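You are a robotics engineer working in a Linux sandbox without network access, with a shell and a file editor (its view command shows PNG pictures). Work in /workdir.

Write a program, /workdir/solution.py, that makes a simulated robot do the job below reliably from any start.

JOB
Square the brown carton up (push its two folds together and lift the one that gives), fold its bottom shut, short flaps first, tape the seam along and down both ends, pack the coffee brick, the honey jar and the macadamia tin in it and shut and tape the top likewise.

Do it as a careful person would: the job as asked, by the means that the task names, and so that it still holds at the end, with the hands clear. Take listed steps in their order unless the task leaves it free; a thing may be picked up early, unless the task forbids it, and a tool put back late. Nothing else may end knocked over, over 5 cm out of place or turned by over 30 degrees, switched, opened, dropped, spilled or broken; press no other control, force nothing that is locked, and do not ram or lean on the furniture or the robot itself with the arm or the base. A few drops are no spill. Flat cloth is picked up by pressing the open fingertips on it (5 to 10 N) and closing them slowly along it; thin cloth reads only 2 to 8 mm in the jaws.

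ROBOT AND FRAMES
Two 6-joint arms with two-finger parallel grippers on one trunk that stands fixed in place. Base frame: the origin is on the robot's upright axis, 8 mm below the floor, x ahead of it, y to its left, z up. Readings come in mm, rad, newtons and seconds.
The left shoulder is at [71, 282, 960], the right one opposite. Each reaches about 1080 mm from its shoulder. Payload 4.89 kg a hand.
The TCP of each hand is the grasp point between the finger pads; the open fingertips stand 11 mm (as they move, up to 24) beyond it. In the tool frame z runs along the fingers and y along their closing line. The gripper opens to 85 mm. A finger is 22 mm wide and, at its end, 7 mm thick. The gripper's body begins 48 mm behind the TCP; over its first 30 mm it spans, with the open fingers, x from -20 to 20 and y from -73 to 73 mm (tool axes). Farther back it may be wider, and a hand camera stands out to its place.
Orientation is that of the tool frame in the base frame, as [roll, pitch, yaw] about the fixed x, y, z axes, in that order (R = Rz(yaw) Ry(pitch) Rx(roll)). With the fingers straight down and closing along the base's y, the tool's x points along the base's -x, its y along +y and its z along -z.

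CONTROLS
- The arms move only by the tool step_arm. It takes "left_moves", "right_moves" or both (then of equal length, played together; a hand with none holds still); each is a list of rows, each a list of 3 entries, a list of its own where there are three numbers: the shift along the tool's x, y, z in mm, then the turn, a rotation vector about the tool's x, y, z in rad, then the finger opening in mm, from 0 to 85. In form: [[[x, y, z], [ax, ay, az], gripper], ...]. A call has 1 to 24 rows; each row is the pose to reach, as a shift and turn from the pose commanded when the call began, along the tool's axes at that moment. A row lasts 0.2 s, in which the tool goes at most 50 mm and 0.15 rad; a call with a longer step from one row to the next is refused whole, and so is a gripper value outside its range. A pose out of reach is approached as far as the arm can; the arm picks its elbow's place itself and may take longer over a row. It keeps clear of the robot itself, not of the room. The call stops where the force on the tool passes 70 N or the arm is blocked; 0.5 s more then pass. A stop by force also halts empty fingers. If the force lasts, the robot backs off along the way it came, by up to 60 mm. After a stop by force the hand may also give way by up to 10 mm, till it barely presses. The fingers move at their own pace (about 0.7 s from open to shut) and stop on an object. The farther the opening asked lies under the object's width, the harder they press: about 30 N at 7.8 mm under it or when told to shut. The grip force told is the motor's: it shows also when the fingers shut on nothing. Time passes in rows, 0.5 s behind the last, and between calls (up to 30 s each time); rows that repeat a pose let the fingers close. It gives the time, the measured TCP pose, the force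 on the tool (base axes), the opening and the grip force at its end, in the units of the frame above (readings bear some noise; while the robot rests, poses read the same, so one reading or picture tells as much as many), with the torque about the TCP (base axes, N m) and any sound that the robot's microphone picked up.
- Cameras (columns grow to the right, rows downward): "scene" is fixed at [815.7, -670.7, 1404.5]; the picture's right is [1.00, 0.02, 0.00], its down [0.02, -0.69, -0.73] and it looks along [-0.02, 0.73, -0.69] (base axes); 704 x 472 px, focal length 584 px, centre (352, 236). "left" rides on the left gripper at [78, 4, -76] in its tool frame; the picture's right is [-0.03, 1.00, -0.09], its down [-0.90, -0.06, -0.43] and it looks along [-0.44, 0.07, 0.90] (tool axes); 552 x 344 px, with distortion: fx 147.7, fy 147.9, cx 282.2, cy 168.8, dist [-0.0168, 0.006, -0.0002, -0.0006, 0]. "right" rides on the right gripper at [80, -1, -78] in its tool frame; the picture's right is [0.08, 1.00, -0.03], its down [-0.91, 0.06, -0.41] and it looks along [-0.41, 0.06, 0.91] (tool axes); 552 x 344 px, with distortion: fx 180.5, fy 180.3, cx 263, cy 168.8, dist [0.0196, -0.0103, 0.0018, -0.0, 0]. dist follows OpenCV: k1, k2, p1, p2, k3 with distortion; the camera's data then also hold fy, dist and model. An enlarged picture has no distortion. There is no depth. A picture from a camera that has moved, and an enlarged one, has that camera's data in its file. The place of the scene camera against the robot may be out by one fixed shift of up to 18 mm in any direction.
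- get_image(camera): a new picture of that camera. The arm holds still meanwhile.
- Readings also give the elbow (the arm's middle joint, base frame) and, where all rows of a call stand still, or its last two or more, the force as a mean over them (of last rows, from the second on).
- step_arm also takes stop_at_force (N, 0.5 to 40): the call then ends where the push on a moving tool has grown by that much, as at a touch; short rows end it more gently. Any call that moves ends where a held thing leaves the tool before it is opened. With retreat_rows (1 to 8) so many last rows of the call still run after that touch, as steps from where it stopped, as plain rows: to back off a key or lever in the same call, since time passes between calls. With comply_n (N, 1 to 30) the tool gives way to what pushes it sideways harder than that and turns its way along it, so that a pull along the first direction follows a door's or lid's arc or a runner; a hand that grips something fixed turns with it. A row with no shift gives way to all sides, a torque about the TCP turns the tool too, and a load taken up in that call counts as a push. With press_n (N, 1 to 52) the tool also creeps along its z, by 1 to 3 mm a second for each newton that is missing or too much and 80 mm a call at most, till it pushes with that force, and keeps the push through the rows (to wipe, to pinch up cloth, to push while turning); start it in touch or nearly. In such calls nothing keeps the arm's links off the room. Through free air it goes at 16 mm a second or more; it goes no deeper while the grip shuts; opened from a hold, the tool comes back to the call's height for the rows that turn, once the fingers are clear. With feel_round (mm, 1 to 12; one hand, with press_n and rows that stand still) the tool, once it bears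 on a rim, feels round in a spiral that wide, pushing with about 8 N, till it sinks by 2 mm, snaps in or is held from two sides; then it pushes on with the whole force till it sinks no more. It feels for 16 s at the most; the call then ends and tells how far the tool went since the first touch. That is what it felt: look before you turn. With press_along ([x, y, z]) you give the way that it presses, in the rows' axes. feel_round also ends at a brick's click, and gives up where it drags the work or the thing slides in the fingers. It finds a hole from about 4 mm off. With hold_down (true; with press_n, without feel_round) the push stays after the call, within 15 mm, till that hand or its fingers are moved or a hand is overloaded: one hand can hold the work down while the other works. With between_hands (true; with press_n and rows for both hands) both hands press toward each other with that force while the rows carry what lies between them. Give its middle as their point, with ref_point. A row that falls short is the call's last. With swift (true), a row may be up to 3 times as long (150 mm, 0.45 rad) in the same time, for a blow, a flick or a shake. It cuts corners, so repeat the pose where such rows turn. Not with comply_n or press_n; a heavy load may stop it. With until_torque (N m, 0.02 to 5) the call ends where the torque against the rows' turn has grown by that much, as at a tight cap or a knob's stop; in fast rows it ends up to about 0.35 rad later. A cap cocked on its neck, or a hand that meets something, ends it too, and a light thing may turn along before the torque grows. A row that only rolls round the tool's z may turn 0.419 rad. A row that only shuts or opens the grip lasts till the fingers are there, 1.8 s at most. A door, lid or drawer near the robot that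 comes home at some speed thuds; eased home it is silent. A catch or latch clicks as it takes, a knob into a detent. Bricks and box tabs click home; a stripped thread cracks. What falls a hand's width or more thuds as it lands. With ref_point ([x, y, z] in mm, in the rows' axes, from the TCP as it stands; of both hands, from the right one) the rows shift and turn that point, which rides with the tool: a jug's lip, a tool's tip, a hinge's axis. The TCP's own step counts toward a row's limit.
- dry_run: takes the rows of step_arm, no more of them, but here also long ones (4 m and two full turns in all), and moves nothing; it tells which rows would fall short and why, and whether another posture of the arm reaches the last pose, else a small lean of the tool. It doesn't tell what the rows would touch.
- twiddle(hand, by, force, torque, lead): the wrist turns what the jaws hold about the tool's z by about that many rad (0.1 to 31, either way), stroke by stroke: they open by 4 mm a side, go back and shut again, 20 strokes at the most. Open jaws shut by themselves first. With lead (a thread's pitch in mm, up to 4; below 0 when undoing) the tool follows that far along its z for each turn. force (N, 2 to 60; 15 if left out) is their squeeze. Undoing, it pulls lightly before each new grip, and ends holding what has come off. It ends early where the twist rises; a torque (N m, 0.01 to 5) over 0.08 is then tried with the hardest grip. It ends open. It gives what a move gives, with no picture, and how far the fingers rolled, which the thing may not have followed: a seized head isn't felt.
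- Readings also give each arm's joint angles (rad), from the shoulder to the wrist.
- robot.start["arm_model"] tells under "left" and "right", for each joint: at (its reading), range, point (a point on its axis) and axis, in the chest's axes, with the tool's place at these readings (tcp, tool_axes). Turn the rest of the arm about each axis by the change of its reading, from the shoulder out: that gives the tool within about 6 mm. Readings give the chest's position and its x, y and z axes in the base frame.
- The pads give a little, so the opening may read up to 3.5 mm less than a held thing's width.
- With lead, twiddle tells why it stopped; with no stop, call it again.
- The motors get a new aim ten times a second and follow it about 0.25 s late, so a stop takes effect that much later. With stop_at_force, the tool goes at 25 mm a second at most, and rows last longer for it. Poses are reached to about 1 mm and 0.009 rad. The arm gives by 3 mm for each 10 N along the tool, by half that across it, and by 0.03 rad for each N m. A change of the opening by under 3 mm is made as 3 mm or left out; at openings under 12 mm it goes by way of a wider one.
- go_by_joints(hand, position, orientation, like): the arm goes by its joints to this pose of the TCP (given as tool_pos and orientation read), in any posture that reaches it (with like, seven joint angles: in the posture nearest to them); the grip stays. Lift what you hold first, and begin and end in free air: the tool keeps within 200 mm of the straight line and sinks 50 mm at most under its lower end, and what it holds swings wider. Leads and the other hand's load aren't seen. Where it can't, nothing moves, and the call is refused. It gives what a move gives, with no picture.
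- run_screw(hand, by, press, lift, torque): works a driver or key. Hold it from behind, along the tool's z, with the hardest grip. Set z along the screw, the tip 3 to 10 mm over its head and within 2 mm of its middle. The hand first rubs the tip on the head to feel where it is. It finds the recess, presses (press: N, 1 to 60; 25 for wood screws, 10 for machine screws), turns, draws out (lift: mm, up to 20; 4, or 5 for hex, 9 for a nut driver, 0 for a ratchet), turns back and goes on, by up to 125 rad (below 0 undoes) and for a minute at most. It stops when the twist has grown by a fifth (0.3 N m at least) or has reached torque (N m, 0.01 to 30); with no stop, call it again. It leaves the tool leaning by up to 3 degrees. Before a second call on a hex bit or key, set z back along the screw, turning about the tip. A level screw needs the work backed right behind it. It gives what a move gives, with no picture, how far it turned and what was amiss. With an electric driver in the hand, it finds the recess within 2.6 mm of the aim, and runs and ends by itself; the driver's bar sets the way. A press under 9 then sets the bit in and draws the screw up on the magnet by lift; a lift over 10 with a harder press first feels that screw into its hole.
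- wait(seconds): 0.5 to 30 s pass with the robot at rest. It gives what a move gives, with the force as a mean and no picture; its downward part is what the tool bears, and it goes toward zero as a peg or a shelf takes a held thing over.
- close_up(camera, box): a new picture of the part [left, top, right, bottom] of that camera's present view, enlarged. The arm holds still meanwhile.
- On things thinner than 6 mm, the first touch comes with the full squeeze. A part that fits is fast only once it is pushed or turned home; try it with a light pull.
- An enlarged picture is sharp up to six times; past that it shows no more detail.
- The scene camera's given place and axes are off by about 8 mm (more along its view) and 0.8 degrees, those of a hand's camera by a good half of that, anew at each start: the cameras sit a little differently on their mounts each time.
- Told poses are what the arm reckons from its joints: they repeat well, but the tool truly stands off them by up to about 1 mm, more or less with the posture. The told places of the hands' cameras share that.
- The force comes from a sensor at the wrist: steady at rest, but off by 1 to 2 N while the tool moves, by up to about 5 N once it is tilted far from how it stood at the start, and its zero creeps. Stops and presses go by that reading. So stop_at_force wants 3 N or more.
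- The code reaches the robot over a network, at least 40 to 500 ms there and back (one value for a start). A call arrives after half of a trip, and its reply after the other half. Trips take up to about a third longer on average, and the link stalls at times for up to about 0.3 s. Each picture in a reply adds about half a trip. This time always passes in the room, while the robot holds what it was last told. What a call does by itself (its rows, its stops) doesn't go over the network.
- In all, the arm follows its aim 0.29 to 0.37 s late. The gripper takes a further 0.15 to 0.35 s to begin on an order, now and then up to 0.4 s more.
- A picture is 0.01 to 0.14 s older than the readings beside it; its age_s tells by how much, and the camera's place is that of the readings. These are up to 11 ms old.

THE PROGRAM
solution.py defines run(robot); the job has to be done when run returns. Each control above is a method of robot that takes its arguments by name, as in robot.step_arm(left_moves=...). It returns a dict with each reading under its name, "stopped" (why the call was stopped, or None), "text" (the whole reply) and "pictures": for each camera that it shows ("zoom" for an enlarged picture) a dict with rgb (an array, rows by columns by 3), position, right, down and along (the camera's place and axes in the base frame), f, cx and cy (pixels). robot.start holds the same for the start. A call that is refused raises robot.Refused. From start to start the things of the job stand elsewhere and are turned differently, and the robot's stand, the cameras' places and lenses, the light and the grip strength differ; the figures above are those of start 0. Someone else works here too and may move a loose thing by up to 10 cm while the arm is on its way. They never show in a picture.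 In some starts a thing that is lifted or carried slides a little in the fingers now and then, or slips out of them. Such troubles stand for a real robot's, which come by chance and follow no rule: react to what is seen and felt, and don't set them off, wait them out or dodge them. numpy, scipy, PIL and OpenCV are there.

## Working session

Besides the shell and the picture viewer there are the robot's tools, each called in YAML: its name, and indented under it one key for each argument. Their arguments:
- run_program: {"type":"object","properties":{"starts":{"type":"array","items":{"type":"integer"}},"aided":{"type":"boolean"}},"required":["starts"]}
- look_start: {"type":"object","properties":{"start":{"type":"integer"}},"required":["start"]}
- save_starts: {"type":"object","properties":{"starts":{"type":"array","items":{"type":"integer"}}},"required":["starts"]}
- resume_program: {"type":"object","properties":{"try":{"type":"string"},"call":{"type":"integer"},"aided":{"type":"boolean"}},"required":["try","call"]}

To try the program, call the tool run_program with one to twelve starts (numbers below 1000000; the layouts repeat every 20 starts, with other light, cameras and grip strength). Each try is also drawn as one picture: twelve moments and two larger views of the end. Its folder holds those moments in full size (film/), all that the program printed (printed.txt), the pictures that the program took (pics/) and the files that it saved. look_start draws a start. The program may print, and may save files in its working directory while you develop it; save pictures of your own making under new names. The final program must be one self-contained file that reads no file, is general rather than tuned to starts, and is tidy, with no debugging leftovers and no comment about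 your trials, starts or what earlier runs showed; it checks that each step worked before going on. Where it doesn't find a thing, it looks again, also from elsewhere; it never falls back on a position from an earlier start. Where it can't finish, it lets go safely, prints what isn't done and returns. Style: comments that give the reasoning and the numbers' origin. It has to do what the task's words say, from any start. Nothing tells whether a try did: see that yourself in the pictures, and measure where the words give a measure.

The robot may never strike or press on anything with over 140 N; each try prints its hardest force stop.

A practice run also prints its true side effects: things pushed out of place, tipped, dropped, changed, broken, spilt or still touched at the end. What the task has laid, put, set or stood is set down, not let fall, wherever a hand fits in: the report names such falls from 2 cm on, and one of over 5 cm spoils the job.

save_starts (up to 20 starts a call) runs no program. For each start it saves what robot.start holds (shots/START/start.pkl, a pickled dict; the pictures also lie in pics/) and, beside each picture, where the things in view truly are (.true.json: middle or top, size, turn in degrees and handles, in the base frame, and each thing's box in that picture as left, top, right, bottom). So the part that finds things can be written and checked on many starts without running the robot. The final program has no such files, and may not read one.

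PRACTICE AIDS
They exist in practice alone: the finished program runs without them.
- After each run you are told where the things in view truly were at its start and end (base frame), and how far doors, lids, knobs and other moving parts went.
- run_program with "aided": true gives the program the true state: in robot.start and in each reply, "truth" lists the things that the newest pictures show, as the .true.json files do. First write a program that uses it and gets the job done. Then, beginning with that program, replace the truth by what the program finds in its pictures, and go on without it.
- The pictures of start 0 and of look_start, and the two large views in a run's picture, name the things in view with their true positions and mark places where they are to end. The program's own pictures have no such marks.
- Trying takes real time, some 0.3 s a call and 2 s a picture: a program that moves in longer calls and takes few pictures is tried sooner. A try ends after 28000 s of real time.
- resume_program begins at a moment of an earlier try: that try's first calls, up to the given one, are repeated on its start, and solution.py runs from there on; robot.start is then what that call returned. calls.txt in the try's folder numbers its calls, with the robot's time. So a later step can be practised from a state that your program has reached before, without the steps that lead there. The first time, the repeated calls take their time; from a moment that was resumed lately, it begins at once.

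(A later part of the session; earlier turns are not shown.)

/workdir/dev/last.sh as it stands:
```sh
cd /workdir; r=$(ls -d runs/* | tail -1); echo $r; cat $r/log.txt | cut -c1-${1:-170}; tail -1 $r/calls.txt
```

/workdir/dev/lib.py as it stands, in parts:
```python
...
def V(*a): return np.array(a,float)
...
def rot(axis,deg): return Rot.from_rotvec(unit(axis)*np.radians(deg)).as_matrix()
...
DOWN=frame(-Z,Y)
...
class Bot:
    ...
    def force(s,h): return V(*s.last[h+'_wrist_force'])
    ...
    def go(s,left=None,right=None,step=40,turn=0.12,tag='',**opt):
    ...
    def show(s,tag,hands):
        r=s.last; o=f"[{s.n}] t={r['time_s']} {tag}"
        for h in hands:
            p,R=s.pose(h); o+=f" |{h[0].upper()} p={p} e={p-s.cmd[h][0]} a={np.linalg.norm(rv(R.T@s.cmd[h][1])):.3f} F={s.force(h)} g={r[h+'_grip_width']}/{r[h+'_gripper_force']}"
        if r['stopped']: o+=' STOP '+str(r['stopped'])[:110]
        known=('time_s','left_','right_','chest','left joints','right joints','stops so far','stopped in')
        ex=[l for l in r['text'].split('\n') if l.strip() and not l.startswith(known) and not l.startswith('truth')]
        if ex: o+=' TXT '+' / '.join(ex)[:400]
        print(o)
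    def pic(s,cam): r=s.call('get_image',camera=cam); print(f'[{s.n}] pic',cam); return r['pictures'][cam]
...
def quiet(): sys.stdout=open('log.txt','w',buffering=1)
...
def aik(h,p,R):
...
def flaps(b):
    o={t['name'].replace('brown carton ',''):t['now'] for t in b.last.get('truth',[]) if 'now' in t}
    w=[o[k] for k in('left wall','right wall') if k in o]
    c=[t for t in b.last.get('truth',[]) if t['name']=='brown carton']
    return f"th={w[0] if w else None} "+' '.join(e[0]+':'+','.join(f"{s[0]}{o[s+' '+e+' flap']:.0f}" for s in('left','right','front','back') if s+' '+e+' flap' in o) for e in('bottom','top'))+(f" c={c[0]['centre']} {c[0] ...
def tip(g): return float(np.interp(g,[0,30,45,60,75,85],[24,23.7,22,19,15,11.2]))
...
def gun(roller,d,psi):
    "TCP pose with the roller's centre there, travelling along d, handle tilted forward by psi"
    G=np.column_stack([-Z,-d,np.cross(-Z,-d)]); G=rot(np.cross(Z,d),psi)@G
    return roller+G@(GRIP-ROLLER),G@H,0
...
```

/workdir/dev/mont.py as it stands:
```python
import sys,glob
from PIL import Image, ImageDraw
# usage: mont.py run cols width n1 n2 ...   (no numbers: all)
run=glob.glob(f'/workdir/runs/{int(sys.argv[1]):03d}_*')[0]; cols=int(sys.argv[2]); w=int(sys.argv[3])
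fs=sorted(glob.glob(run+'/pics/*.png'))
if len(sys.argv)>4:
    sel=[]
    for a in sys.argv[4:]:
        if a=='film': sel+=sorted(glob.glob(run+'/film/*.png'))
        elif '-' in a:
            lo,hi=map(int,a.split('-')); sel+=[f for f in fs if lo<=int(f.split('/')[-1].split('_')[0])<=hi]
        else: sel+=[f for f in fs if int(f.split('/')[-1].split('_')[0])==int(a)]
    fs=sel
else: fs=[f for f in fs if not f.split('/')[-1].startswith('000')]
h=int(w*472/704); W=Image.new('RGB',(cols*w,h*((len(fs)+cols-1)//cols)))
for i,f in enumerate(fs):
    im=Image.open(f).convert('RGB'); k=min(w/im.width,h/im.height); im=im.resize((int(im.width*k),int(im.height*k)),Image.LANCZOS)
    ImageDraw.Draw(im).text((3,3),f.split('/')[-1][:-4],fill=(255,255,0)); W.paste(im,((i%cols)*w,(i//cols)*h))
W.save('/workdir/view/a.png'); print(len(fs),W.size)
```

resume_program:
  try: "023_start11"
  call: 150
  aided: true

```text
start 11: the program ran to its end; ended at 336 s after 34 calls; force stops 0; side effects: farm gun is still touched; picture: runs/025_start11/film.png
truly, at the start (base frame, mm): brown carton middle [839.0, -120.0, 734.0], turned -87.0 degrees; coffee brick middle [837.0, 145.0, 757.0], turned 69.0 degrees; brown carton inside top [794.0, -122.0, 811.0], turned -87.0 degrees; honey jar middle [736.0, 98.0, 765.0], turned -69.0 degrees; macadamia tin middle [984.0, 182.0, 761.0], turned 29.0 degrees; brown carton back bottom flap middle [758.0, -274.0, 743.0], turned to 0.0 degrees (shut 90.0, open 0.0); brown carton right bottom flap middle [764.0, -304.0, 737.0], turned to -0.0 degrees (shut 90.0, open 0.0); brown carton back wall middle [847.0, -270.0, 743.0], turned to 178.0 degrees (shut 90.0, open 0.0); brown carton front bottom flap middle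 [750.0, -125.0, 734.0], turned to 0.0 degrees (shut 90.0, open 0.0); brown carton right wall middle [848.0, -300.0, 737.0], turned to 2.0 degrees (shut 90.0, open 0.0); brown carton left bottom flap middle [753.0, -94.0, 740.0], turned to 0.0 degrees (shut 90.0, open 0.0); brown carton left wall middle [837.0, -90.0, 740.0], turned to 2.0 degrees (shut 90.0, open 0.0); brown carton right top flap middle [933.0, -295.0, 737.0], turned to -0.0 degrees (shut 90.0, open 0.0); brown carton back top flap middle [936.0, -265.0, 743.0], turned to 0.0 degrees (shut 90.0, open 0.0)
truly, at the end (base frame, mm): brown carton middle [769.0, -230.0, 859.0], turned -14.0 degrees; coffee brick middle [837.0, 145.0, 757.0], turned 69.0 degrees; brown carton inside top [788.0, -156.0, 903.0], turned -14.0 degrees; honey jar middle [736.0, 98.0, 765.0], turned -69.0 degrees; macadamia tin middle [984.0, 182.0, 761.0], turned 29.0 degrees; red tape gun middle [833.0, -225.0, 1179.0], turned -9.0 degrees; brown carton back bottom flap middle [800.0, -108.0, 936.0], turned to 45.9 degrees (shut 90.0, open 0.0); brown carton back wall middle [807.0, -82.0, 859.0], turned to 90.2 degrees (shut 90.0, open 0.0); brown carton right bottom flap middle [855.0, -173.0, 908.0], turned to 86.6 degrees (shut 90.0, open 0.0); brown carton left bottom flap middle [722.0, -139.0, 908.0], turned to 86.7 degrees (shut 90.0, open 0.0); brown carton front bottom flap middle [776.0, -204.0, 936.0], turned to 46.5 degrees (shut 90.0, open 0.0); brown carton right wall middle [892.0, -182.0, 859.0], turned to 89.8 degrees (shut 90.0, open 0.0); brown carton left wall middle [685.0, -130.0, 859.0], turned to 89.8 degrees (shut 90.0, open 0.0); brown carton back top flap middle [807.0, -82.0, 770.0], turned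 to 0.2 degrees (shut 90.0, open 0.0); brown carton right top flap middle [892.0, -182.0, 774.0], turned to 0.0 degrees (shut 90.0, open 0.0); brown carton left top flap middle [685.0, -130.0, 774.0], turned to -0.0 degrees (shut 90.0, open 0.0)
truly, parts that move: brown carton back bottom flap turns from 90 (shut) to 0 (open) degrees: 0 at the start, 0 to 90 on the way, 45.9 at the end; brown carton right bottom flap turns from 90 (shut) to 0 (open) degrees: -0 at the start, -0 to 91.8 on the way, 86.6 at the end; brown carton back wall turns from 90 (shut) to 0 (open) degrees: 178 at the start, 89.6 to 178 on the way, 90.2 at the end; brown carton front bottom flap turns from 90 (shut) to 0 (open) degrees: 0 at the start, -1.9 to 90.2 on the way, 46.5 at the end; brown carton right wall turns from 90 (shut) to 0 (open) degrees: 2 at the start, 2 to 90.4 on the way, 89.8 at the end; brown carton left bottom flap turns from 90 (shut) to 0 (open) degrees: 0 at the start, 0 to 91.3 on the way, 86.7 at the end; brown carton left wall turns from 90 (shut) to 0 (open) degrees: 2 at the start, 2 to 90.4 on the way, 89.8 at the end; brown carton right top flap turns from 90 (shut) to 0 (open) degrees: -0 at the start, -0 to -0 on the way, 0 at the end
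```

```bash
sh /workdir/dev/last.sh
```

```text
runs/025_start11
[1] pic scene
[ 792. -158.  732.] [ 1.  -0.3  0. ]
pinch 259.6 th=89.9 b:l90,r90,f1,b0 t:l0,r-0,f-0,b1 c=[772.0, -232.0, 859.0] -15.0/90 FL [ 0.9  1.8 -1. ] FR [0.7 0.4 1.7] 3.6 85.2
15 261.3 th=89.8 b:l90,r90,f1,b14 t:l0,r-0,f0,b1 c=[772.0, -233.0, 859.0] -15.0/90 FL [2.  3.  0.2] FR [1.3 0.6 2.2] 3.6 85.2
30 262.9 th=89.9 b:l90,r90,f1,b28 t:l0,r-0,f1,b1 c=[772.0, -233.0, 859.0] -15.0/90 FL [2.1 2.  0.5] FR [1.1 1.  2.2] 3.6 85.2
45 264.7 th=89.8 b:l90,r90,f1,b44 t:l0,r-0,f1,b1 c=[772.0, -233.0, 859.0] -15.0/90 FL [2.2 0.8 2.2] FR [0.8 1.2 1.5] 3.6 85.2
60 266.3 th=89.8 b:l90,r90,f1,b57 t:l0,r-0,f-0,b1 c=[772.0, -233.0, 859.0] -15.0/90 FL [3.6 2.2 3.4] FR [0.6 1.  2. ] 3.6 85.2
70 267.8 th=90.4 b:l91,r92,f-2,b58 t:l0,r0,f4,b1 c=[770.0, -234.0, 858.0] -16.0/88 FL [1.2 2.5 2.4] FR [ 1.4 -0.2  1. ] 3.6 85.2
off 272.1 th=89.8 b:l89,r90,f-2,b30 t:l-0,r0,f2,b1 c=[768.0, -233.0, 859.0] -17.0/90 FL [ 2.1  2.1 -0.8] FR [1.  1.5 0.5] 24.9 85.2
pinch 282.4 th=89.8 b:l84,r84,f-0,b29 t:l-0,r0,f1,b1 c=[768.0, -232.0, 859.0] -15.0/90 FL [0.2 0.3 0. ] FR [-3.5 -0.2  0.6] 0.0 3.6
15 284.1 th=89.8 b:l84,r84,f14,b29 t:l-0,r0,f1,b1 c=[767.0, -231.0, 860.0] -15.0/90 FL [0.4 0.7 0.1] FR [-2.1 -2.5  2.5] 0.0 3.6
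30 285.7 th=89.9 b:l84,r84,f28,b28 t:l-0,r0,f1,b2 c=[768.0, -231.0, 859.0] -15.0/90 FL [ 0.1  0.6 -0.2] FR [-2.1 -2.7  3.6] 0.0 3.6
45 287.4 th=89.7 b:l86,r86,f43,b28 t:l-0,r0,f1,b2 c=[768.0, -231.0, 859.0] -15.0/90 FL [0.1 0.5 0.3] FR [-2.3 -2.6  3. ] 0.0 3.6
60 289.0 th=89.4 b:l88,r87,f57,b29 t:l-0,r0,f1,b0 c=[768.0, -230.0, 860.0] -15.0/90 FL [ 1.   0.6 -0.7] FR [-4.4 -2.7  7.1] 0.0 3.6
70 290.4 th=88.5 b:l88,r87,f58,b29 t:l-0,r0,f1,b1 c=[769.0, -228.0, 861.0] -14.0/91 FL [ 1.1  0.5 -0.4] FR [-2.7 -1.6  4.2] 0.0 3.9
off 294.7 th=89.3 b:l86,r85,f30,b28 t:l-0,r0,f1,b1 c=[769.0, -229.0, 859.0] -14.0/90 FL [ 1.2  0.6 -0.8] FR [-1.8 -1.3  0.2] 0.0 24.9
[20] pic scene
both 297.9 th=89.3 b:l86,r85,f30,b28 t:l-0,r0,f1,b1 c=[769.0, -229.0, 859.0] -14.0/90 FL [ 1.1  0.8 -0.6] FR [-1.6  0.  -0.4] 0.0 0.0
85 303.4 th=89.9 b:l89,r89,f78,b78 t:l-0,r0,f1,b0 c=[769.0, -230.0, 859.0] -14.0/90 FL [ 2.  -0.8  7.4] FR [-0.5  0.4  9. ] 0.0 0.0
90 304.5 th=89.9 b:l90,r90,f87,b85 t:l-0,r0,f1,b0 c=[769.0, -230.0, 859.0] -14.0/90 FL [ 1.5 -2.1  7.4] FR [0.1 1.3 7.7] 0.0 0.0
93 305.5 th=89.9 b:l90,r90,f90,b90 t:l-0,r0,f1,b0 c=[769.0, -230.0, 859.0] -14.0/90 FL [ 2.1 -1.7  5.8] FR [ 0.   2.6 10.3] 0.0 0.0
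back 309.0 th=89.8 b:l87,r87,f46,b46 t:l-0,r0,f1,b0 c=[769.0, -230.0, 859.0] -14.0/90 FL [ 0.3  0.1 -0.3] FR [-0.9 -0.4 -0.3] 0.0 0.0
[25] pic scene
travel right [-33.2  37.7  99.4 169.8  57.1 139.7]
21.9 21.8
travel right [ -7.8  19.8  73.  119.1  47.8 -80.8]
[33] pic right
[34] pic scene
gun 335.8 th=89.8 b:l87,r87,f46,b46 t:l-0,r0,b0 c=[769.0, -230.0, 859.0] -14.0/90 FL [ 0.4  0.9 -0.8] FR [ 0.6  0.1 -4.6] 0.0 21.9
184 336.2 s get_image
```

```bash
cd /workdir
cat >> dev/lib.py <<'E'
def straddle(c,u,zc,t,ax=-35,r=60,dz=0,lean=45):
    R=rot(np.cross(u,Z),lean)@np.column_stack([u,np.cross(Z,u),Z])@DOWN; t=np.radians(t); g=min(85,2*(77-r*np.sin(t)+2*np.cos(t)))
    return c+ax*u+(zc+r*np.cos(t)+2*np.sin(t)+dz)*Z-R@V(11,0,tip(g)),R,g
E
cat > solution.py <<'E'
import sys; sys.path.insert(0,'/workdir/dev')
from lib import *
def run(robot):
    quiet()
    b=Bot(robot); b.g={'left':0,'right':0}; zt=732; b.verbose=False
    def rep(s):
        ex=[l for l in b.last['text'].split('\n') if l.strip() and not l.startswith(('time_s','left','right','chest','stops so far','stopped in','truth'))]
        print(b.n,s,flaps(b),'FL',b.force('left'),'FR',b.force('right'),ex or '')
    c=V(788,-156,zt); u=rot(Z,-14)@X; v=np.cross(Z,u)
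    b.go(left=[straddle(c,u,178,35,dz=60),straddle(c,u,178,35)]+[straddle(c,u,178,t) for t in range(40,91,5)]); rep('straddle')
    for dz in(-3,-6,-8):
        b.go(left=[straddle(c,u,178,90,dz=dz)]); rep(dz)
    P=lambda a,z,psi:gun(c+a*u+z*Z,-u,psi)
    b.go(right=[P(140,230,15),P(140,130,5)]); rep('beside')
    for a in(126,123,121,119):
        b.go(right=[P(a,130,5)],step=5); rep(a)
    b.pic('right')
    for z in(145,160,175):
        b.go(right=[P(a,z,5)],step=5); rep(z)
    for t in(20,40,60,80,90):
        b.go(right=[P(109+10*np.cos(np.radians(t)),179+10*np.sin(np.radians(t)),5)],step=3); rep(t)
    for a in(90,60,30):
        b.go(right=[P(a,189,5)],step=8); rep(a)
    b.pic('right'); b.pic('scene'); b.pic('left')
E
```

```text
(no output)
```

resume_program:
  try: "025_start11"
  call: 184
  aided: true

```text
start 11: the program ran to its end; ended at 370 s after 25 calls; force stops 0; side effects: farm carton back bottom is still touched; farm carton front bottom is still touched; farm gun is still touched; picture: runs/026_start11/film.png
truly, at the start (base frame, mm): brown carton middle [839.0, -120.0, 734.0], turned -87.0 degrees; coffee brick middle [837.0, 145.0, 757.0], turned 69.0 degrees; brown carton inside top [794.0, -122.0, 811.0], turned -87.0 degrees; honey jar middle [736.0, 98.0, 765.0], turned -69.0 degrees; macadamia tin middle [984.0, 182.0, 761.0], turned 29.0 degrees; brown carton back bottom flap middle [758.0, -274.0, 743.0], turned to 0.0 degrees (shut 90.0, open 0.0); brown carton right bottom flap middle [764.0, -304.0, 737.0], turned to -0.0 degrees (shut 90.0, open 0.0); brown carton back wall middle [847.0, -270.0, 743.0], turned to 178.0 degrees (shut 90.0, open 0.0); brown carton front bottom flap middle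 [750.0, -125.0, 734.0], turned to 0.0 degrees (shut 90.0, open 0.0); brown carton right wall middle [848.0, -300.0, 737.0], turned to 2.0 degrees (shut 90.0, open 0.0); brown carton left bottom flap middle [753.0, -94.0, 740.0], turned to 0.0 degrees (shut 90.0, open 0.0); brown carton left wall middle [837.0, -90.0, 740.0], turned to 2.0 degrees (shut 90.0, open 0.0); brown carton right top flap middle [933.0, -295.0, 737.0], turned to -0.0 degrees (shut 90.0, open 0.0); brown carton back top flap middle [936.0, -265.0, 743.0], turned to 0.0 degrees (shut 90.0, open 0.0)
truly, at the end (base frame, mm): brown carton middle [769.0, -230.0, 859.0], turned -14.0 degrees; coffee brick middle [837.0, 145.0, 757.0], turned 69.0 degrees; brown carton inside top [788.0, -156.0, 903.0], turned -14.0 degrees; honey jar middle [736.0, 98.0, 765.0], turned -69.0 degrees; macadamia tin middle [984.0, 182.0, 761.0], turned 29.0 degrees; brown carton left bottom flap middle [721.0, -139.0, 905.0], turned to 90.0 degrees (shut 90.0, open 0.0); brown carton front bottom flap middle [778.0, -193.0, 909.0], turned to 90.3 degrees (shut 90.0, open 0.0); brown carton back bottom flap middle [797.0, -118.0, 909.0], turned to 90.3 degrees (shut 90.0, open 0.0); red tape gun middle [852.0, -168.0, 1069.0], turned 3.0 degrees; brown carton left wall middle [684.0, -130.0, 859.0], turned to 89.9 degrees (shut 90.0, open 0.0); brown carton right bottom flap middle [854.0, -173.0, 905.0], turned to 90.0 degrees (shut 90.0, open 0.0); brown carton back wall middle [806.0, -81.0, 859.0], turned to 90.1 degrees (shut 90.0, open 0.0); brown carton right wall middle [891.0, -182.0, 859.0], turned to 89.9 degrees (shut 90.0, open 0.0); brown carton left top flap middle [684.0, -130.0, 774.0], turned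 to -0.0 degrees (shut 90.0, open 0.0); brown carton front top flap middle [769.0, -230.0, 770.0], turned to 1.0 degrees (shut 90.0, open 0.0); brown carton right top flap middle [891.0, -182.0, 774.0], turned to 0.0 degrees (shut 90.0, open 0.0)
truly, parts that move: brown carton back bottom flap turns from 90 (shut) to 0 (open) degrees: 0 at the start, 0 to 90.3 on the way, 90.3 at the end; brown carton right bottom flap turns from 90 (shut) to 0 (open) degrees: -0 at the start, -0 to 91.8 on the way, 90 at the end; brown carton back wall turns from 90 (shut) to 0 (open) degrees: 178 at the start, 89.6 to 178 on the way, 90.1 at the end; brown carton front bottom flap turns from 90 (shut) to 0 (open) degrees: 0 at the start, -1.9 to 90.3 on the way, 90.3 at the end; brown carton right wall turns from 90 (shut) to 0 (open) degrees: 2 at the start, 2 to 90.4 on the way, 89.9 at the end; brown carton left bottom flap turns from 90 (shut) to 0 (open) degrees: 0 at the start, 0 to 91.3 on the way, 90 at the end; brown carton left wall turns from 90 (shut) to 0 (open) degrees: 2 at the start, 2 to 90.4 on the way, 89.9 at the end; brown carton right top flap turns from 90 (shut) to 0 (open) degrees: -0 at the start, -0 to -0 on the way, 0 at the end
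```

```bash
sh /workdir/dev/last.sh 220; cd /workdir; python3 dev/mont.py 26 3 560
```

```text
runs/026_start11
2 straddle th=89.9 b:l89,r89,f84,b84 t:l-0,r0,f1,b0 c=[769.0, -231.0, 859.0] -14.0/90 FL [2.2 1.3 7.6] FR [ 0.9 -0.5 -4.5] 
3 -3 th=89.9 b:l90,r90,f87,b87 t:l-0,r0,f1,b0 c=[769.0, -231.0, 859.0] -14.0/90 FL [4.3 1.2 7.9] FR [ 0.9 -0.6 -4.5] 
4 -6 th=89.9 b:l90,r90,f89,b90 t:l-0,r0,f1,b0 c=[769.0, -231.0, 859.0] -14.0/90 FL [1.7 1.2 7.9] FR [ 0.7 -0.7 -4.5] 
5 -8 th=89.9 b:l90,r90,f90,b90 t:l-0,r0,f1,b0 c=[769.0, -231.0, 859.0] -14.0/90 FL [ 4.2  0.3 10.7] FR [ 0.8 -0.6 -4.5] 
6 beside th=89.9 b:l90,r90,f90,b90 t:l-0,r0,f1,b1 c=[769.0, -230.0, 859.0] -14.0/90 FL [ 3.6  1.6 11.7] FR [ 0.7  0.7 -3.4] 
7 126 th=89.9 b:l90,r90,f90,b90 t:l-0,r0,f1,b1 c=[769.0, -230.0, 859.0] -14.0/90 FL [ 4.5  1.2 11.1] FR [ 1.3  0.8 -4.8] 
8 123 th=89.9 b:l90,r90,f90,b90 t:l-0,r0,f1,b1 c=[769.0, -230.0, 859.0] -14.0/90 FL [ 4.7  0.8 11.2] FR [ 1.8  0.7 -4.8] 
9 121 th=89.9 b:l90,r90,f90,b90 t:l-0,r0,f1,b0 c=[769.0, -230.0, 859.0] -14.0/90 FL [ 4.2  0.9 11.2] FR [ 2.6  0.5 -4.4] 
10 119 th=89.9 b:l90,r90,f90,b90 t:l-0,r0,f1,b0 c=[769.0, -230.0, 859.0] -14.0/90 FL [ 2.2  1.8 11.4] FR [ 3.8  0.3 -4.3] 
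[11] pic right
12 145 th=89.9 b:l90,r90,f90,b90 t:l-0,f1,b0 c=[769.0, -230.0, 859.0] -14.0/90 FL [ 1.4  2.2 11.6] FR [ 4.   0.2 -4.9] 
13 160 th=89.9 b:l90,r90,f90,b90 t:l-0,f1,b0 c=[769.0, -230.0, 859.0] -14.0/90 FL [ 1.7  1.7 11.3] FR [ 3.2 -0.4 -5.5] 
14 175 th=89.9 b:l90,r90,f90,b90 t:l-0,f1,b0 c=[769.0, -230.0, 859.0] -14.0/90 FL [ 1.1  1.9 11.7] FR [ 4.3 -0.3 -5.1] 
15 20 th=89.9 b:l90,r90,f90,b90 t:l-0,f1,b0 c=[769.0, -230.0, 859.0] -14.0/90 FL [ 1.3  1.9 11.6] FR [ 2.   0.3 -4.2] 
16 40 th=89.9 b:l90,r90,f90,b90 t:l-0,f1,b0 c=[769.0, -230.0, 859.0] -14.0/90 FL [ 1.2  1.9 11.5] FR [ 2.4 -0.2 -3.3] 
17 60 th=89.9 b:l90,r90,f90,b90 t:l-0,f1,b0 c=[769.0, -230.0, 859.0] -14.0/90 FL [ 1.2  1.8 11.6] FR [ 1.9  0.6 -4.9] 
18 80 th=89.9 b:l90,r90,f90,b90 t:l-0,f1,b0 c=[769.0, -230.0, 859.0] -14.0/90 FL [ 1.8  2.2 10.8] FR [ 2.8  0.6 -2.9] 
19 90 th=89.9 b:l90,r90,f90,b90 t:l-0,f1,b0 c=[769.0, -230.0, 859.0] -14.0/90 FL [ 1.2  1.7 11.6] FR [ 3.  -0.4 -2.6] 
20 90 th=89.9 b:l90,r90,f90,b90 t:l-0,f1,b0 c=[769.0, -230.0, 859.0] -14.0/90 FL [ 1.9  1.8 11. ] FR [2.4 0.3 4.2] ['heard: rip']
21 60 th=89.9 b:l90,r90,f90,b90 t:l-0,f1,b0 c=[769.0, -230.0, 859.0] -14.0/90 FL [ 2.1  1.7 11.2] FR [2.4 0.4 4.1] ['heard: rip']
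22 30 th=89.9 b:l90,r90,f90,b90 t:l-0,f1,b0 c=[769.0, -230.0, 859.0] -14.0/90 FL [ 2.   2.  10.9] FR [2.3 0.6 4.6] ['heard: rip']
[23] pic right
[24] pic scene
[25] pic left
209 369.6 s get_image
5 (1680, 750)
```

View /workdir/view/a.png

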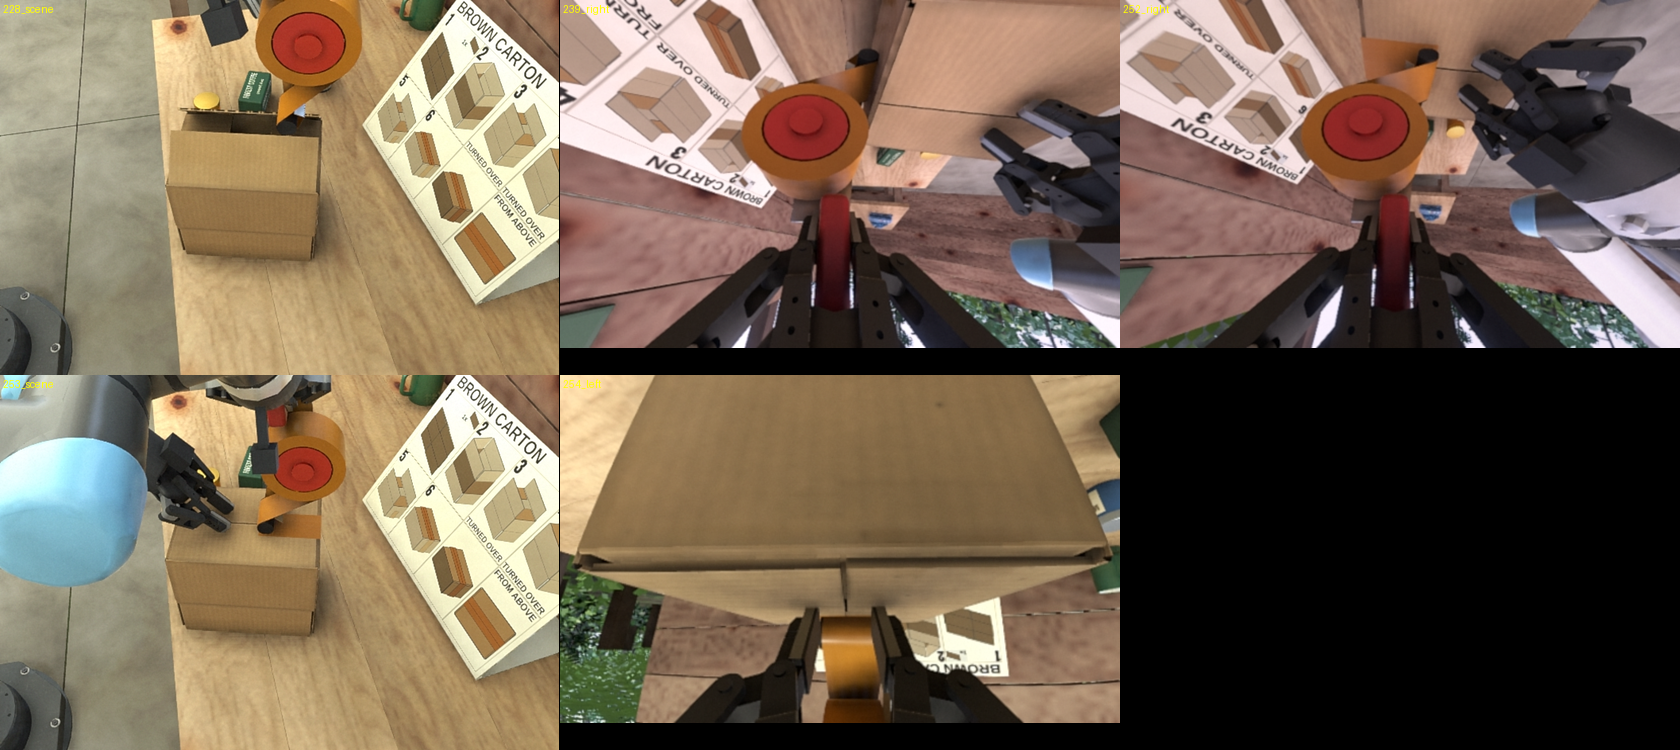

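```bash
cd /workdir
python3 - <<'E'
s=open('/workdir/solution.py').read()
a=s.index("    b.go(left=[straddle(c,u,178,35")
s=s[:a]+"""    b.g['left']=34
    P=lambda a,z,psi:gun(c+a*u+z*Z,-u,psi)
    b.go(left=[straddle(c,u,178,90,dz=-12)]); rep('hold')
    def test(psi,aa):
        b.go(right=[P(132,130,psi)],step=15)
        for a in aa:
            b.go(right=[P(a,130,psi)],step=5); rep((psi,a))
            b.go(right=[P(a,150,psi)],step=8); rep('up')
            if 'rip' in b.last['text']: return a
            b.go(right=[P(130,150,psi),P(130,130,psi)],step=10)
    for psi,aa in((5,(116,113,110)),(-5,(118,114))):
        if test(psi,aa): break
    b.pic('right'); b.pic('scene')
"""
open('/workdir/solution.py','w').write(s)
E
```

```text
(no output)
```

resume_program:
  try: "026_start11"
  call: 195
  aided: true

```text
start 11: the program ran to its end; ended at 360 s after 6 calls; force stops 0; side effects: farm carton back bottom is still touched; farm carton front bottom is still touched; farm gun is still touched; picture: runs/027_start11/film.png
truly, at the start (base frame, mm): brown carton middle [839.0, -120.0, 734.0], turned -87.0 degrees; coffee brick middle [837.0, 145.0, 757.0], turned 69.0 degrees; brown carton inside top [794.0, -122.0, 811.0], turned -87.0 degrees; honey jar middle [736.0, 98.0, 765.0], turned -69.0 degrees; macadamia tin middle [984.0, 182.0, 761.0], turned 29.0 degrees; brown carton back bottom flap middle [758.0, -274.0, 743.0], turned to 0.0 degrees (shut 90.0, open 0.0); brown carton right bottom flap middle [764.0, -304.0, 737.0], turned to -0.0 degrees (shut 90.0, open 0.0); brown carton back wall middle [847.0, -270.0, 743.0], turned to 178.0 degrees (shut 90.0, open 0.0); brown carton front bottom flap middle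 [750.0, -125.0, 734.0], turned to 0.0 degrees (shut 90.0, open 0.0); brown carton right wall middle [848.0, -300.0, 737.0], turned to 2.0 degrees (shut 90.0, open 0.0); brown carton left bottom flap middle [753.0, -94.0, 740.0], turned to 0.0 degrees (shut 90.0, open 0.0); brown carton left wall middle [837.0, -90.0, 740.0], turned to 2.0 degrees (shut 90.0, open 0.0); brown carton right top flap middle [933.0, -295.0, 737.0], turned to -0.0 degrees (shut 90.0, open 0.0); brown carton back top flap middle [936.0, -265.0, 743.0], turned to 0.0 degrees (shut 90.0, open 0.0)
truly, at the end (base frame, mm): brown carton middle [769.0, -230.0, 859.0], turned -14.0 degrees; coffee brick middle [837.0, 145.0, 757.0], turned 69.0 degrees; brown carton inside top [788.0, -156.0, 903.0], turned -14.0 degrees; honey jar middle [736.0, 98.0, 765.0], turned -69.0 degrees; macadamia tin middle [984.0, 182.0, 761.0], turned 29.0 degrees; brown carton front bottom flap middle [778.0, -193.0, 909.0], turned to 90.3 degrees (shut 90.0, open 0.0); brown carton back bottom flap middle [797.0, -118.0, 909.0], turned to 90.3 degrees (shut 90.0, open 0.0); red tape gun middle [939.0, -190.0, 1026.0], turned 5.0 degrees; brown carton left wall middle [684.0, -130.0, 859.0], turned to 89.9 degrees (shut 90.0, open 0.0); brown carton right bottom flap middle [854.0, -173.0, 905.0], turned to 90.0 degrees (shut 90.0, open 0.0); brown carton back wall middle [806.0, -81.0, 859.0], turned to 90.1 degrees (shut 90.0, open 0.0); brown carton right wall middle [891.0, -182.0, 859.0], turned to 89.9 degrees (shut 90.0, open 0.0); brown carton left top flap middle [684.0, -130.0, 774.0], turned to -0.0 degrees (shut 90.0, open 0.0); brown carton front top flap middle [769.0, -230.0, 770.0], turned to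 1.2 degrees (shut 90.0, open 0.0); brown carton back top flap middle [806.0, -82.0, 770.0], turned to 0.4 degrees (shut 90.0, open 0.0); brown carton right top flap middle [891.0, -182.0, 774.0], turned to 0.0 degrees (shut 90.0, open 0.0)
truly, parts that move: brown carton back bottom flap turns from 90 (shut) to 0 (open) degrees: 0 at the start, 0 to 90.3 on the way, 90.3 at the end; brown carton right bottom flap turns from 90 (shut) to 0 (open) degrees: -0 at the start, -0 to 90 on the way, 90 at the end; brown carton back wall turns from 90 (shut) to 0 (open) degrees: 178 at the start, 90.1 to 178 on the way, 90.1 at the end; brown carton front bottom flap turns from 90 (shut) to 0 (open) degrees: 0 at the start, 0 to 90.3 on the way, 90.3 at the end; brown carton right wall turns from 90 (shut) to 0 (open) degrees: 2 at the start, 2 to 89.9 on the way, 89.9 at the end; brown carton left bottom flap turns from 90 (shut) to 0 (open) degrees: 0 at the start, 0 to 90 on the way, 90 at the end; brown carton left wall turns from 90 (shut) to 0 (open) degrees: 2 at the start, 2 to 89.9 on the way, 89.9 at the end; brown carton right top flap turns from 90 (shut) to 0 (open) degrees: -0 at the start, -0 to -0 on the way, 0 at the end
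```

```bash
sh /workdir/dev/last.sh 220; cd /workdir; python3 dev/mont.py 27 3 560
```

```text
runs/027_start11
1 hold th=89.9 b:l90,r90,f90,b90 t:l-0,f1,b0 c=[769.0, -230.0, 859.0] -14.0/90 FL [ 4.   1.5 26.2] FR [ 3.9  0.1 -4.5] 
3 (5, 116) th=89.9 b:l90,r90,f90,b90 t:l-0,f1,b0 c=[769.0, -230.0, 859.0] -14.0/90 FL [ 4.2  0.8 26.8] FR [ 6.4  0.2 -3.8] ['heard: rip']
4 up th=89.9 b:l90,r90,f90,b90 t:l-0,f1,b0 c=[769.0, -230.0, 859.0] -14.0/90 FL [ 4.1  1.  26.3] FR [ 5.2 -0.5 -4.9] ['heard: rip']
[5] pic right
[6] pic scene
201 360.1 s get_image
3 (1680, 375)
```

```bash
cd /workdir && cat >> dev/lib.py <<'E'
def sidehold(c,u,z,ax=45,off=8,lean=45,yaw=0):
    v=np.cross(Z,u); R=rot(Z,yaw)@rot(u,-lean)@np.column_stack([v,np.cross(-Z,v),-Z])
    return c+ax*u+off*v+z*Z-R@V(11,0,19),R,60
E
python3 - <<'E'
s=open('/workdir/solution.py').read()
a=s.index("    b.go(left=[straddle(c,u,178,90")
s=s[:a]+"""    b.cmd['right']=P(116,150,5)[:2]
    for z in(163,176):
        b.go(right=[P(115,z,5)],step=5); rep(z)
    for a,z in((115,181),(114,185),(111,188),(106,188)):
        b.go(right=[P(a,z,5)],step=3); rep((a,z))
    b.go(right=[P(20,188,5)],step=12); rep(20)
    b.go(left=[straddle(c,u,178,90,dz=20),straddle(c,u,178,90,-80,dz=80)]); rep('left off')
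    b.go(left=[sidehold(c,u,260,0,150,yaw=35)]); b.pic('left')
    b.go(right=[P(-55,188,45)],step=12); rep(-55)
    b.go(left=[sidehold(c,u,200,yaw=35)]); b.go(left=[sidehold(c,u,170,yaw=35)],stop_at_force=12); rep('side')
    b.go(left=[(b.cmd['left'][0]-3*Z,)]); rep('side')
    for a,z in((-100,188),(-108,188),(-113,186),(-116,183),(-117,178),(-117,160),(-117,145),(-117,128)):
        b.go(right=[P(a,z,58)],step=6); rep((a,z))
    b.pic('right'); b.pic('scene')
    for psi in(50,45,40,35,30):
        b.go(right=[P(a,z,psi)],step=6); rep(psi)
    b.pic('right')
    for a in(-130,-150):
        b.go(right=[P(a,z,psi)],step=6); rep(a)
    b.pic('right'); b.pic('scene')
"""
open('/workdir/solution.py','w').write(s)
import sys; sys.path.insert(0,'dev')
from lib import *
c=V(788,-156,732); u=rot(Z,-14)@X
for y in(0,35): print(aik('left',*sidehold(c,u,180,yaw=y)[:2]),sidehold(c,u,180,yaw=y)[1][:,2])
print(aik('right',*gun(c-117*u+128*Z,-u,58)[:2]))
E
```

```text
(array([ 18.1,  76. ,   9. ,  89.1,  45.1, -84.2]), np.float64(0.9968981821210453)) [-0.2 -0.7 -0.7]
(array([ 20.9,  58. ,  52.3, 144.1,  58.2, -38.3]), np.float64(0.8976384086956279)) [ 0.3 -0.7 -0.7]
(array([ 11.8,  20.9, 139.6, 226.6,  67.9, -75.6]), np.float64(0.34741936319027855))
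```

resume_program:
  try: "027_start11"
  call: 201
  aided: true

```text
start 11: the program crashed; ended at 373 s after 8 calls; force stops 0; side effects: farm gun is still touched; picture: runs/028_start11/film.png
truly, at the start (base frame, mm): brown carton middle [839.0, -120.0, 734.0], turned -87.0 degrees; coffee brick middle [837.0, 145.0, 757.0], turned 69.0 degrees; brown carton inside top [794.0, -122.0, 811.0], turned -87.0 degrees; honey jar middle [736.0, 98.0, 765.0], turned -69.0 degrees; macadamia tin middle [984.0, 182.0, 761.0], turned 29.0 degrees; brown carton back bottom flap middle [758.0, -274.0, 743.0], turned to 0.0 degrees (shut 90.0, open 0.0); brown carton right bottom flap middle [764.0, -304.0, 737.0], turned to -0.0 degrees (shut 90.0, open 0.0); brown carton back wall middle [847.0, -270.0, 743.0], turned to 178.0 degrees (shut 90.0, open 0.0); brown carton front bottom flap middle [750.0, -125.0, 734.0], turned to 0.0 degrees (shut 90.0, open 0.0); brown carton right wall middle [848.0, -300.0, 737.0], turned to 2.0 degrees (shut 90.0, open 0.0); brown carton left bottom flap middle [753.0, -94.0, 740.0], turned to 0.0 degrees (shut 90.0, open 0.0); brown carton left wall middle [837.0, -90.0, 740.0], turned to 2.0 degrees (shut 90.0, open 0.0); brown carton right top flap middle [933.0, -295.0, 737.0], turned to -0.0 degrees (shut 90.0, open 0.0); brown carton back top flap middle [936.0, -265.0, 743.0], turned to 0.0 degrees (shut 90.0, open 0.0)
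truly, at the end (base frame, mm): brown carton middle [769.0, -230.0, 859.0], turned -14.0 degrees; coffee brick middle [837.0, 145.0, 757.0], turned 69.0 degrees; brown carton inside top [787.0, -156.0, 903.0], turned -14.0 degrees; honey jar middle [736.0, 98.0, 765.0], turned -69.0 degrees; macadamia tin middle [984.0, 182.0, 761.0], turned 29.0 degrees; red tape gun middle [841.0, -166.0, 1068.0], turned -4.0 degrees; brown carton left bottom flap middle [721.0, -139.0, 905.0], turned to 90.0 degrees (shut 90.0, open 0.0); brown carton front bottom flap middle [778.0, -193.0, 909.0], turned to 90.3 degrees (shut 90.0, open 0.0); brown carton back bottom flap middle [797.0, -118.0, 909.0], turned to 90.3 degrees (shut 90.0, open 0.0); brown carton left wall middle [684.0, -130.0, 859.0], turned to 89.9 degrees (shut 90.0, open 0.0); brown carton right bottom flap middle [854.0, -173.0, 905.0], turned to 90.0 degrees (shut 90.0, open 0.0); brown carton back wall middle [806.0, -81.0, 859.0], turned to 90.1 degrees (shut 90.0, open 0.0); brown carton left top flap middle [684.0, -130.0, 774.0], turned to -0.0 degrees (shut 90.0, open 0.0); brown carton right wall middle [891.0, -182.0, 859.0], turned to 89.9 degrees (shut 90.0, open 0.0); brown carton front top flap middle [769.0, -230.0, 770.0], turned to 1.2 degrees (shut 90.0, open 0.0); brown carton right top flap middle [891.0, -182.0, 774.0], turned to 0.0 degrees (shut 90.0, open 0.0)
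truly, parts that move: brown carton back bottom flap turns from 90 (shut) to 0 (open) degrees: 0 at the start, 0 to 90.3 on the way, 90.3 at the end; brown carton right bottom flap turns from 90 (shut) to 0 (open) degrees: -0 at the start, -0 to 90.1 on the way, 90 at the end; brown carton back wall turns from 90 (shut) to 0 (open) degrees: 178 at the start, 90.1 to 178 on the way, 90.1 at the end; brown carton front bottom flap turns from 90 (shut) to 0 (open) degrees: 0 at the start, 0 to 90.3 on the way, 90.3 at the end; brown carton right wall turns from 90 (shut) to 0 (open) degrees: 2 at the start, 2 to 89.9 on the way, 89.9 at the end; brown carton left bottom flap turns from 90 (shut) to 0 (open) degrees: 0 at the start, 0 to 90.1 on the way, 90 at the end; brown carton left wall turns from 90 (shut) to 0 (open) degrees: 2 at the start, 2 to 89.9 on the way, 89.9 at the end; brown carton right top flap turns from 90 (shut) to 0 (open) degrees: -0 at the start, -0 to -0 on the way, 0 at the end
Traceback (most recent call last):
  File "solution.py", line 18, in run
    b.go(left=[straddle(c,u,178,90,dz=20),straddle(c,u,178,90,-80,dz=80)]); rep('left off')
    ~~~~^^^^^^^^^^^^^^^^^^^^^^^^^^^^^^^^^^^^^^^^^^^^^^^^^^^^^^^^^^^^^^^^^^
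  File "/workdir/dev/lib.py", line 77, in go
    if r['stopped'] and 'stop_at_force' not in opt: raise RuntimeError(r['stopped'])
                                                    ^^^^^^^^^^^^^^^^^^^^^^^^^^^^^^^^
RuntimeError: stopped in row 3 (left hand): the held thing left the tool; the commanded pose is now the measured one
```

```bash
sh /workdir/dev/last.sh 220; cd /workdir; python3 dev/mont.py 28 3 560 246-400
```

```text
runs/028_start11
1 163 th=89.9 b:l90,r90,f90,b90 t:l-0,r0,f1 c=[769.0, -230.0, 859.0] -14.0/90 FL [ 3.9  1.1 26.7] FR [ 6.2 -0.4 -5.4] ['heard: rip']
2 176 th=89.9 b:l90,r90,f90,b90 t:l-0,r0,f1 c=[769.0, -230.0, 859.0] -14.0/90 FL [ 3.8  0.8 26.9] FR [ 6.3 -0.6 -5.2] 
3 (115, 181) th=89.9 b:l90,r90,f90,b90 t:l-0,r0,f1 c=[769.0, -230.0, 859.0] -14.0/90 FL [ 4.   1.4 26.7] FR [ 4.5 -0.7 -3.1] ['heard: rip']
4 (114, 185) th=89.9 b:l90,r90,f90,b90 t:l-0,r0,f1 c=[769.0, -230.0, 859.0] -14.0/90 FL [ 4.6  0.8 26.3] FR [ 3.5  0.  -0.7] 
5 (111, 188) th=89.9 b:l90,r90,f90,b90 t:l-0,r0,f1 c=[769.0, -230.0, 859.0] -14.0/90 FL [ 3.6  0.9 26.2] FR [ 3.5 -0.1 -3.3] 
6 (106, 188) th=89.9 b:l90,r90,f90,b90 t:l-0,r0,f1 c=[769.0, -230.0, 859.0] -14.0/90 FL [ 4.2  1.  26.4] FR [ 6.1 -0.9 -1.4] 
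7 20 th=89.9 b:l90,r90,f90,b90 t:l-0,r0,f1 c=[769.0, -230.0, 859.0] -14.0/90 FL [ 5.   1.  26.2] FR [2.2 0.4 4. ] ['heard: rip, rip']
209 372.6 s step_arm
1 (1680, 375)
```

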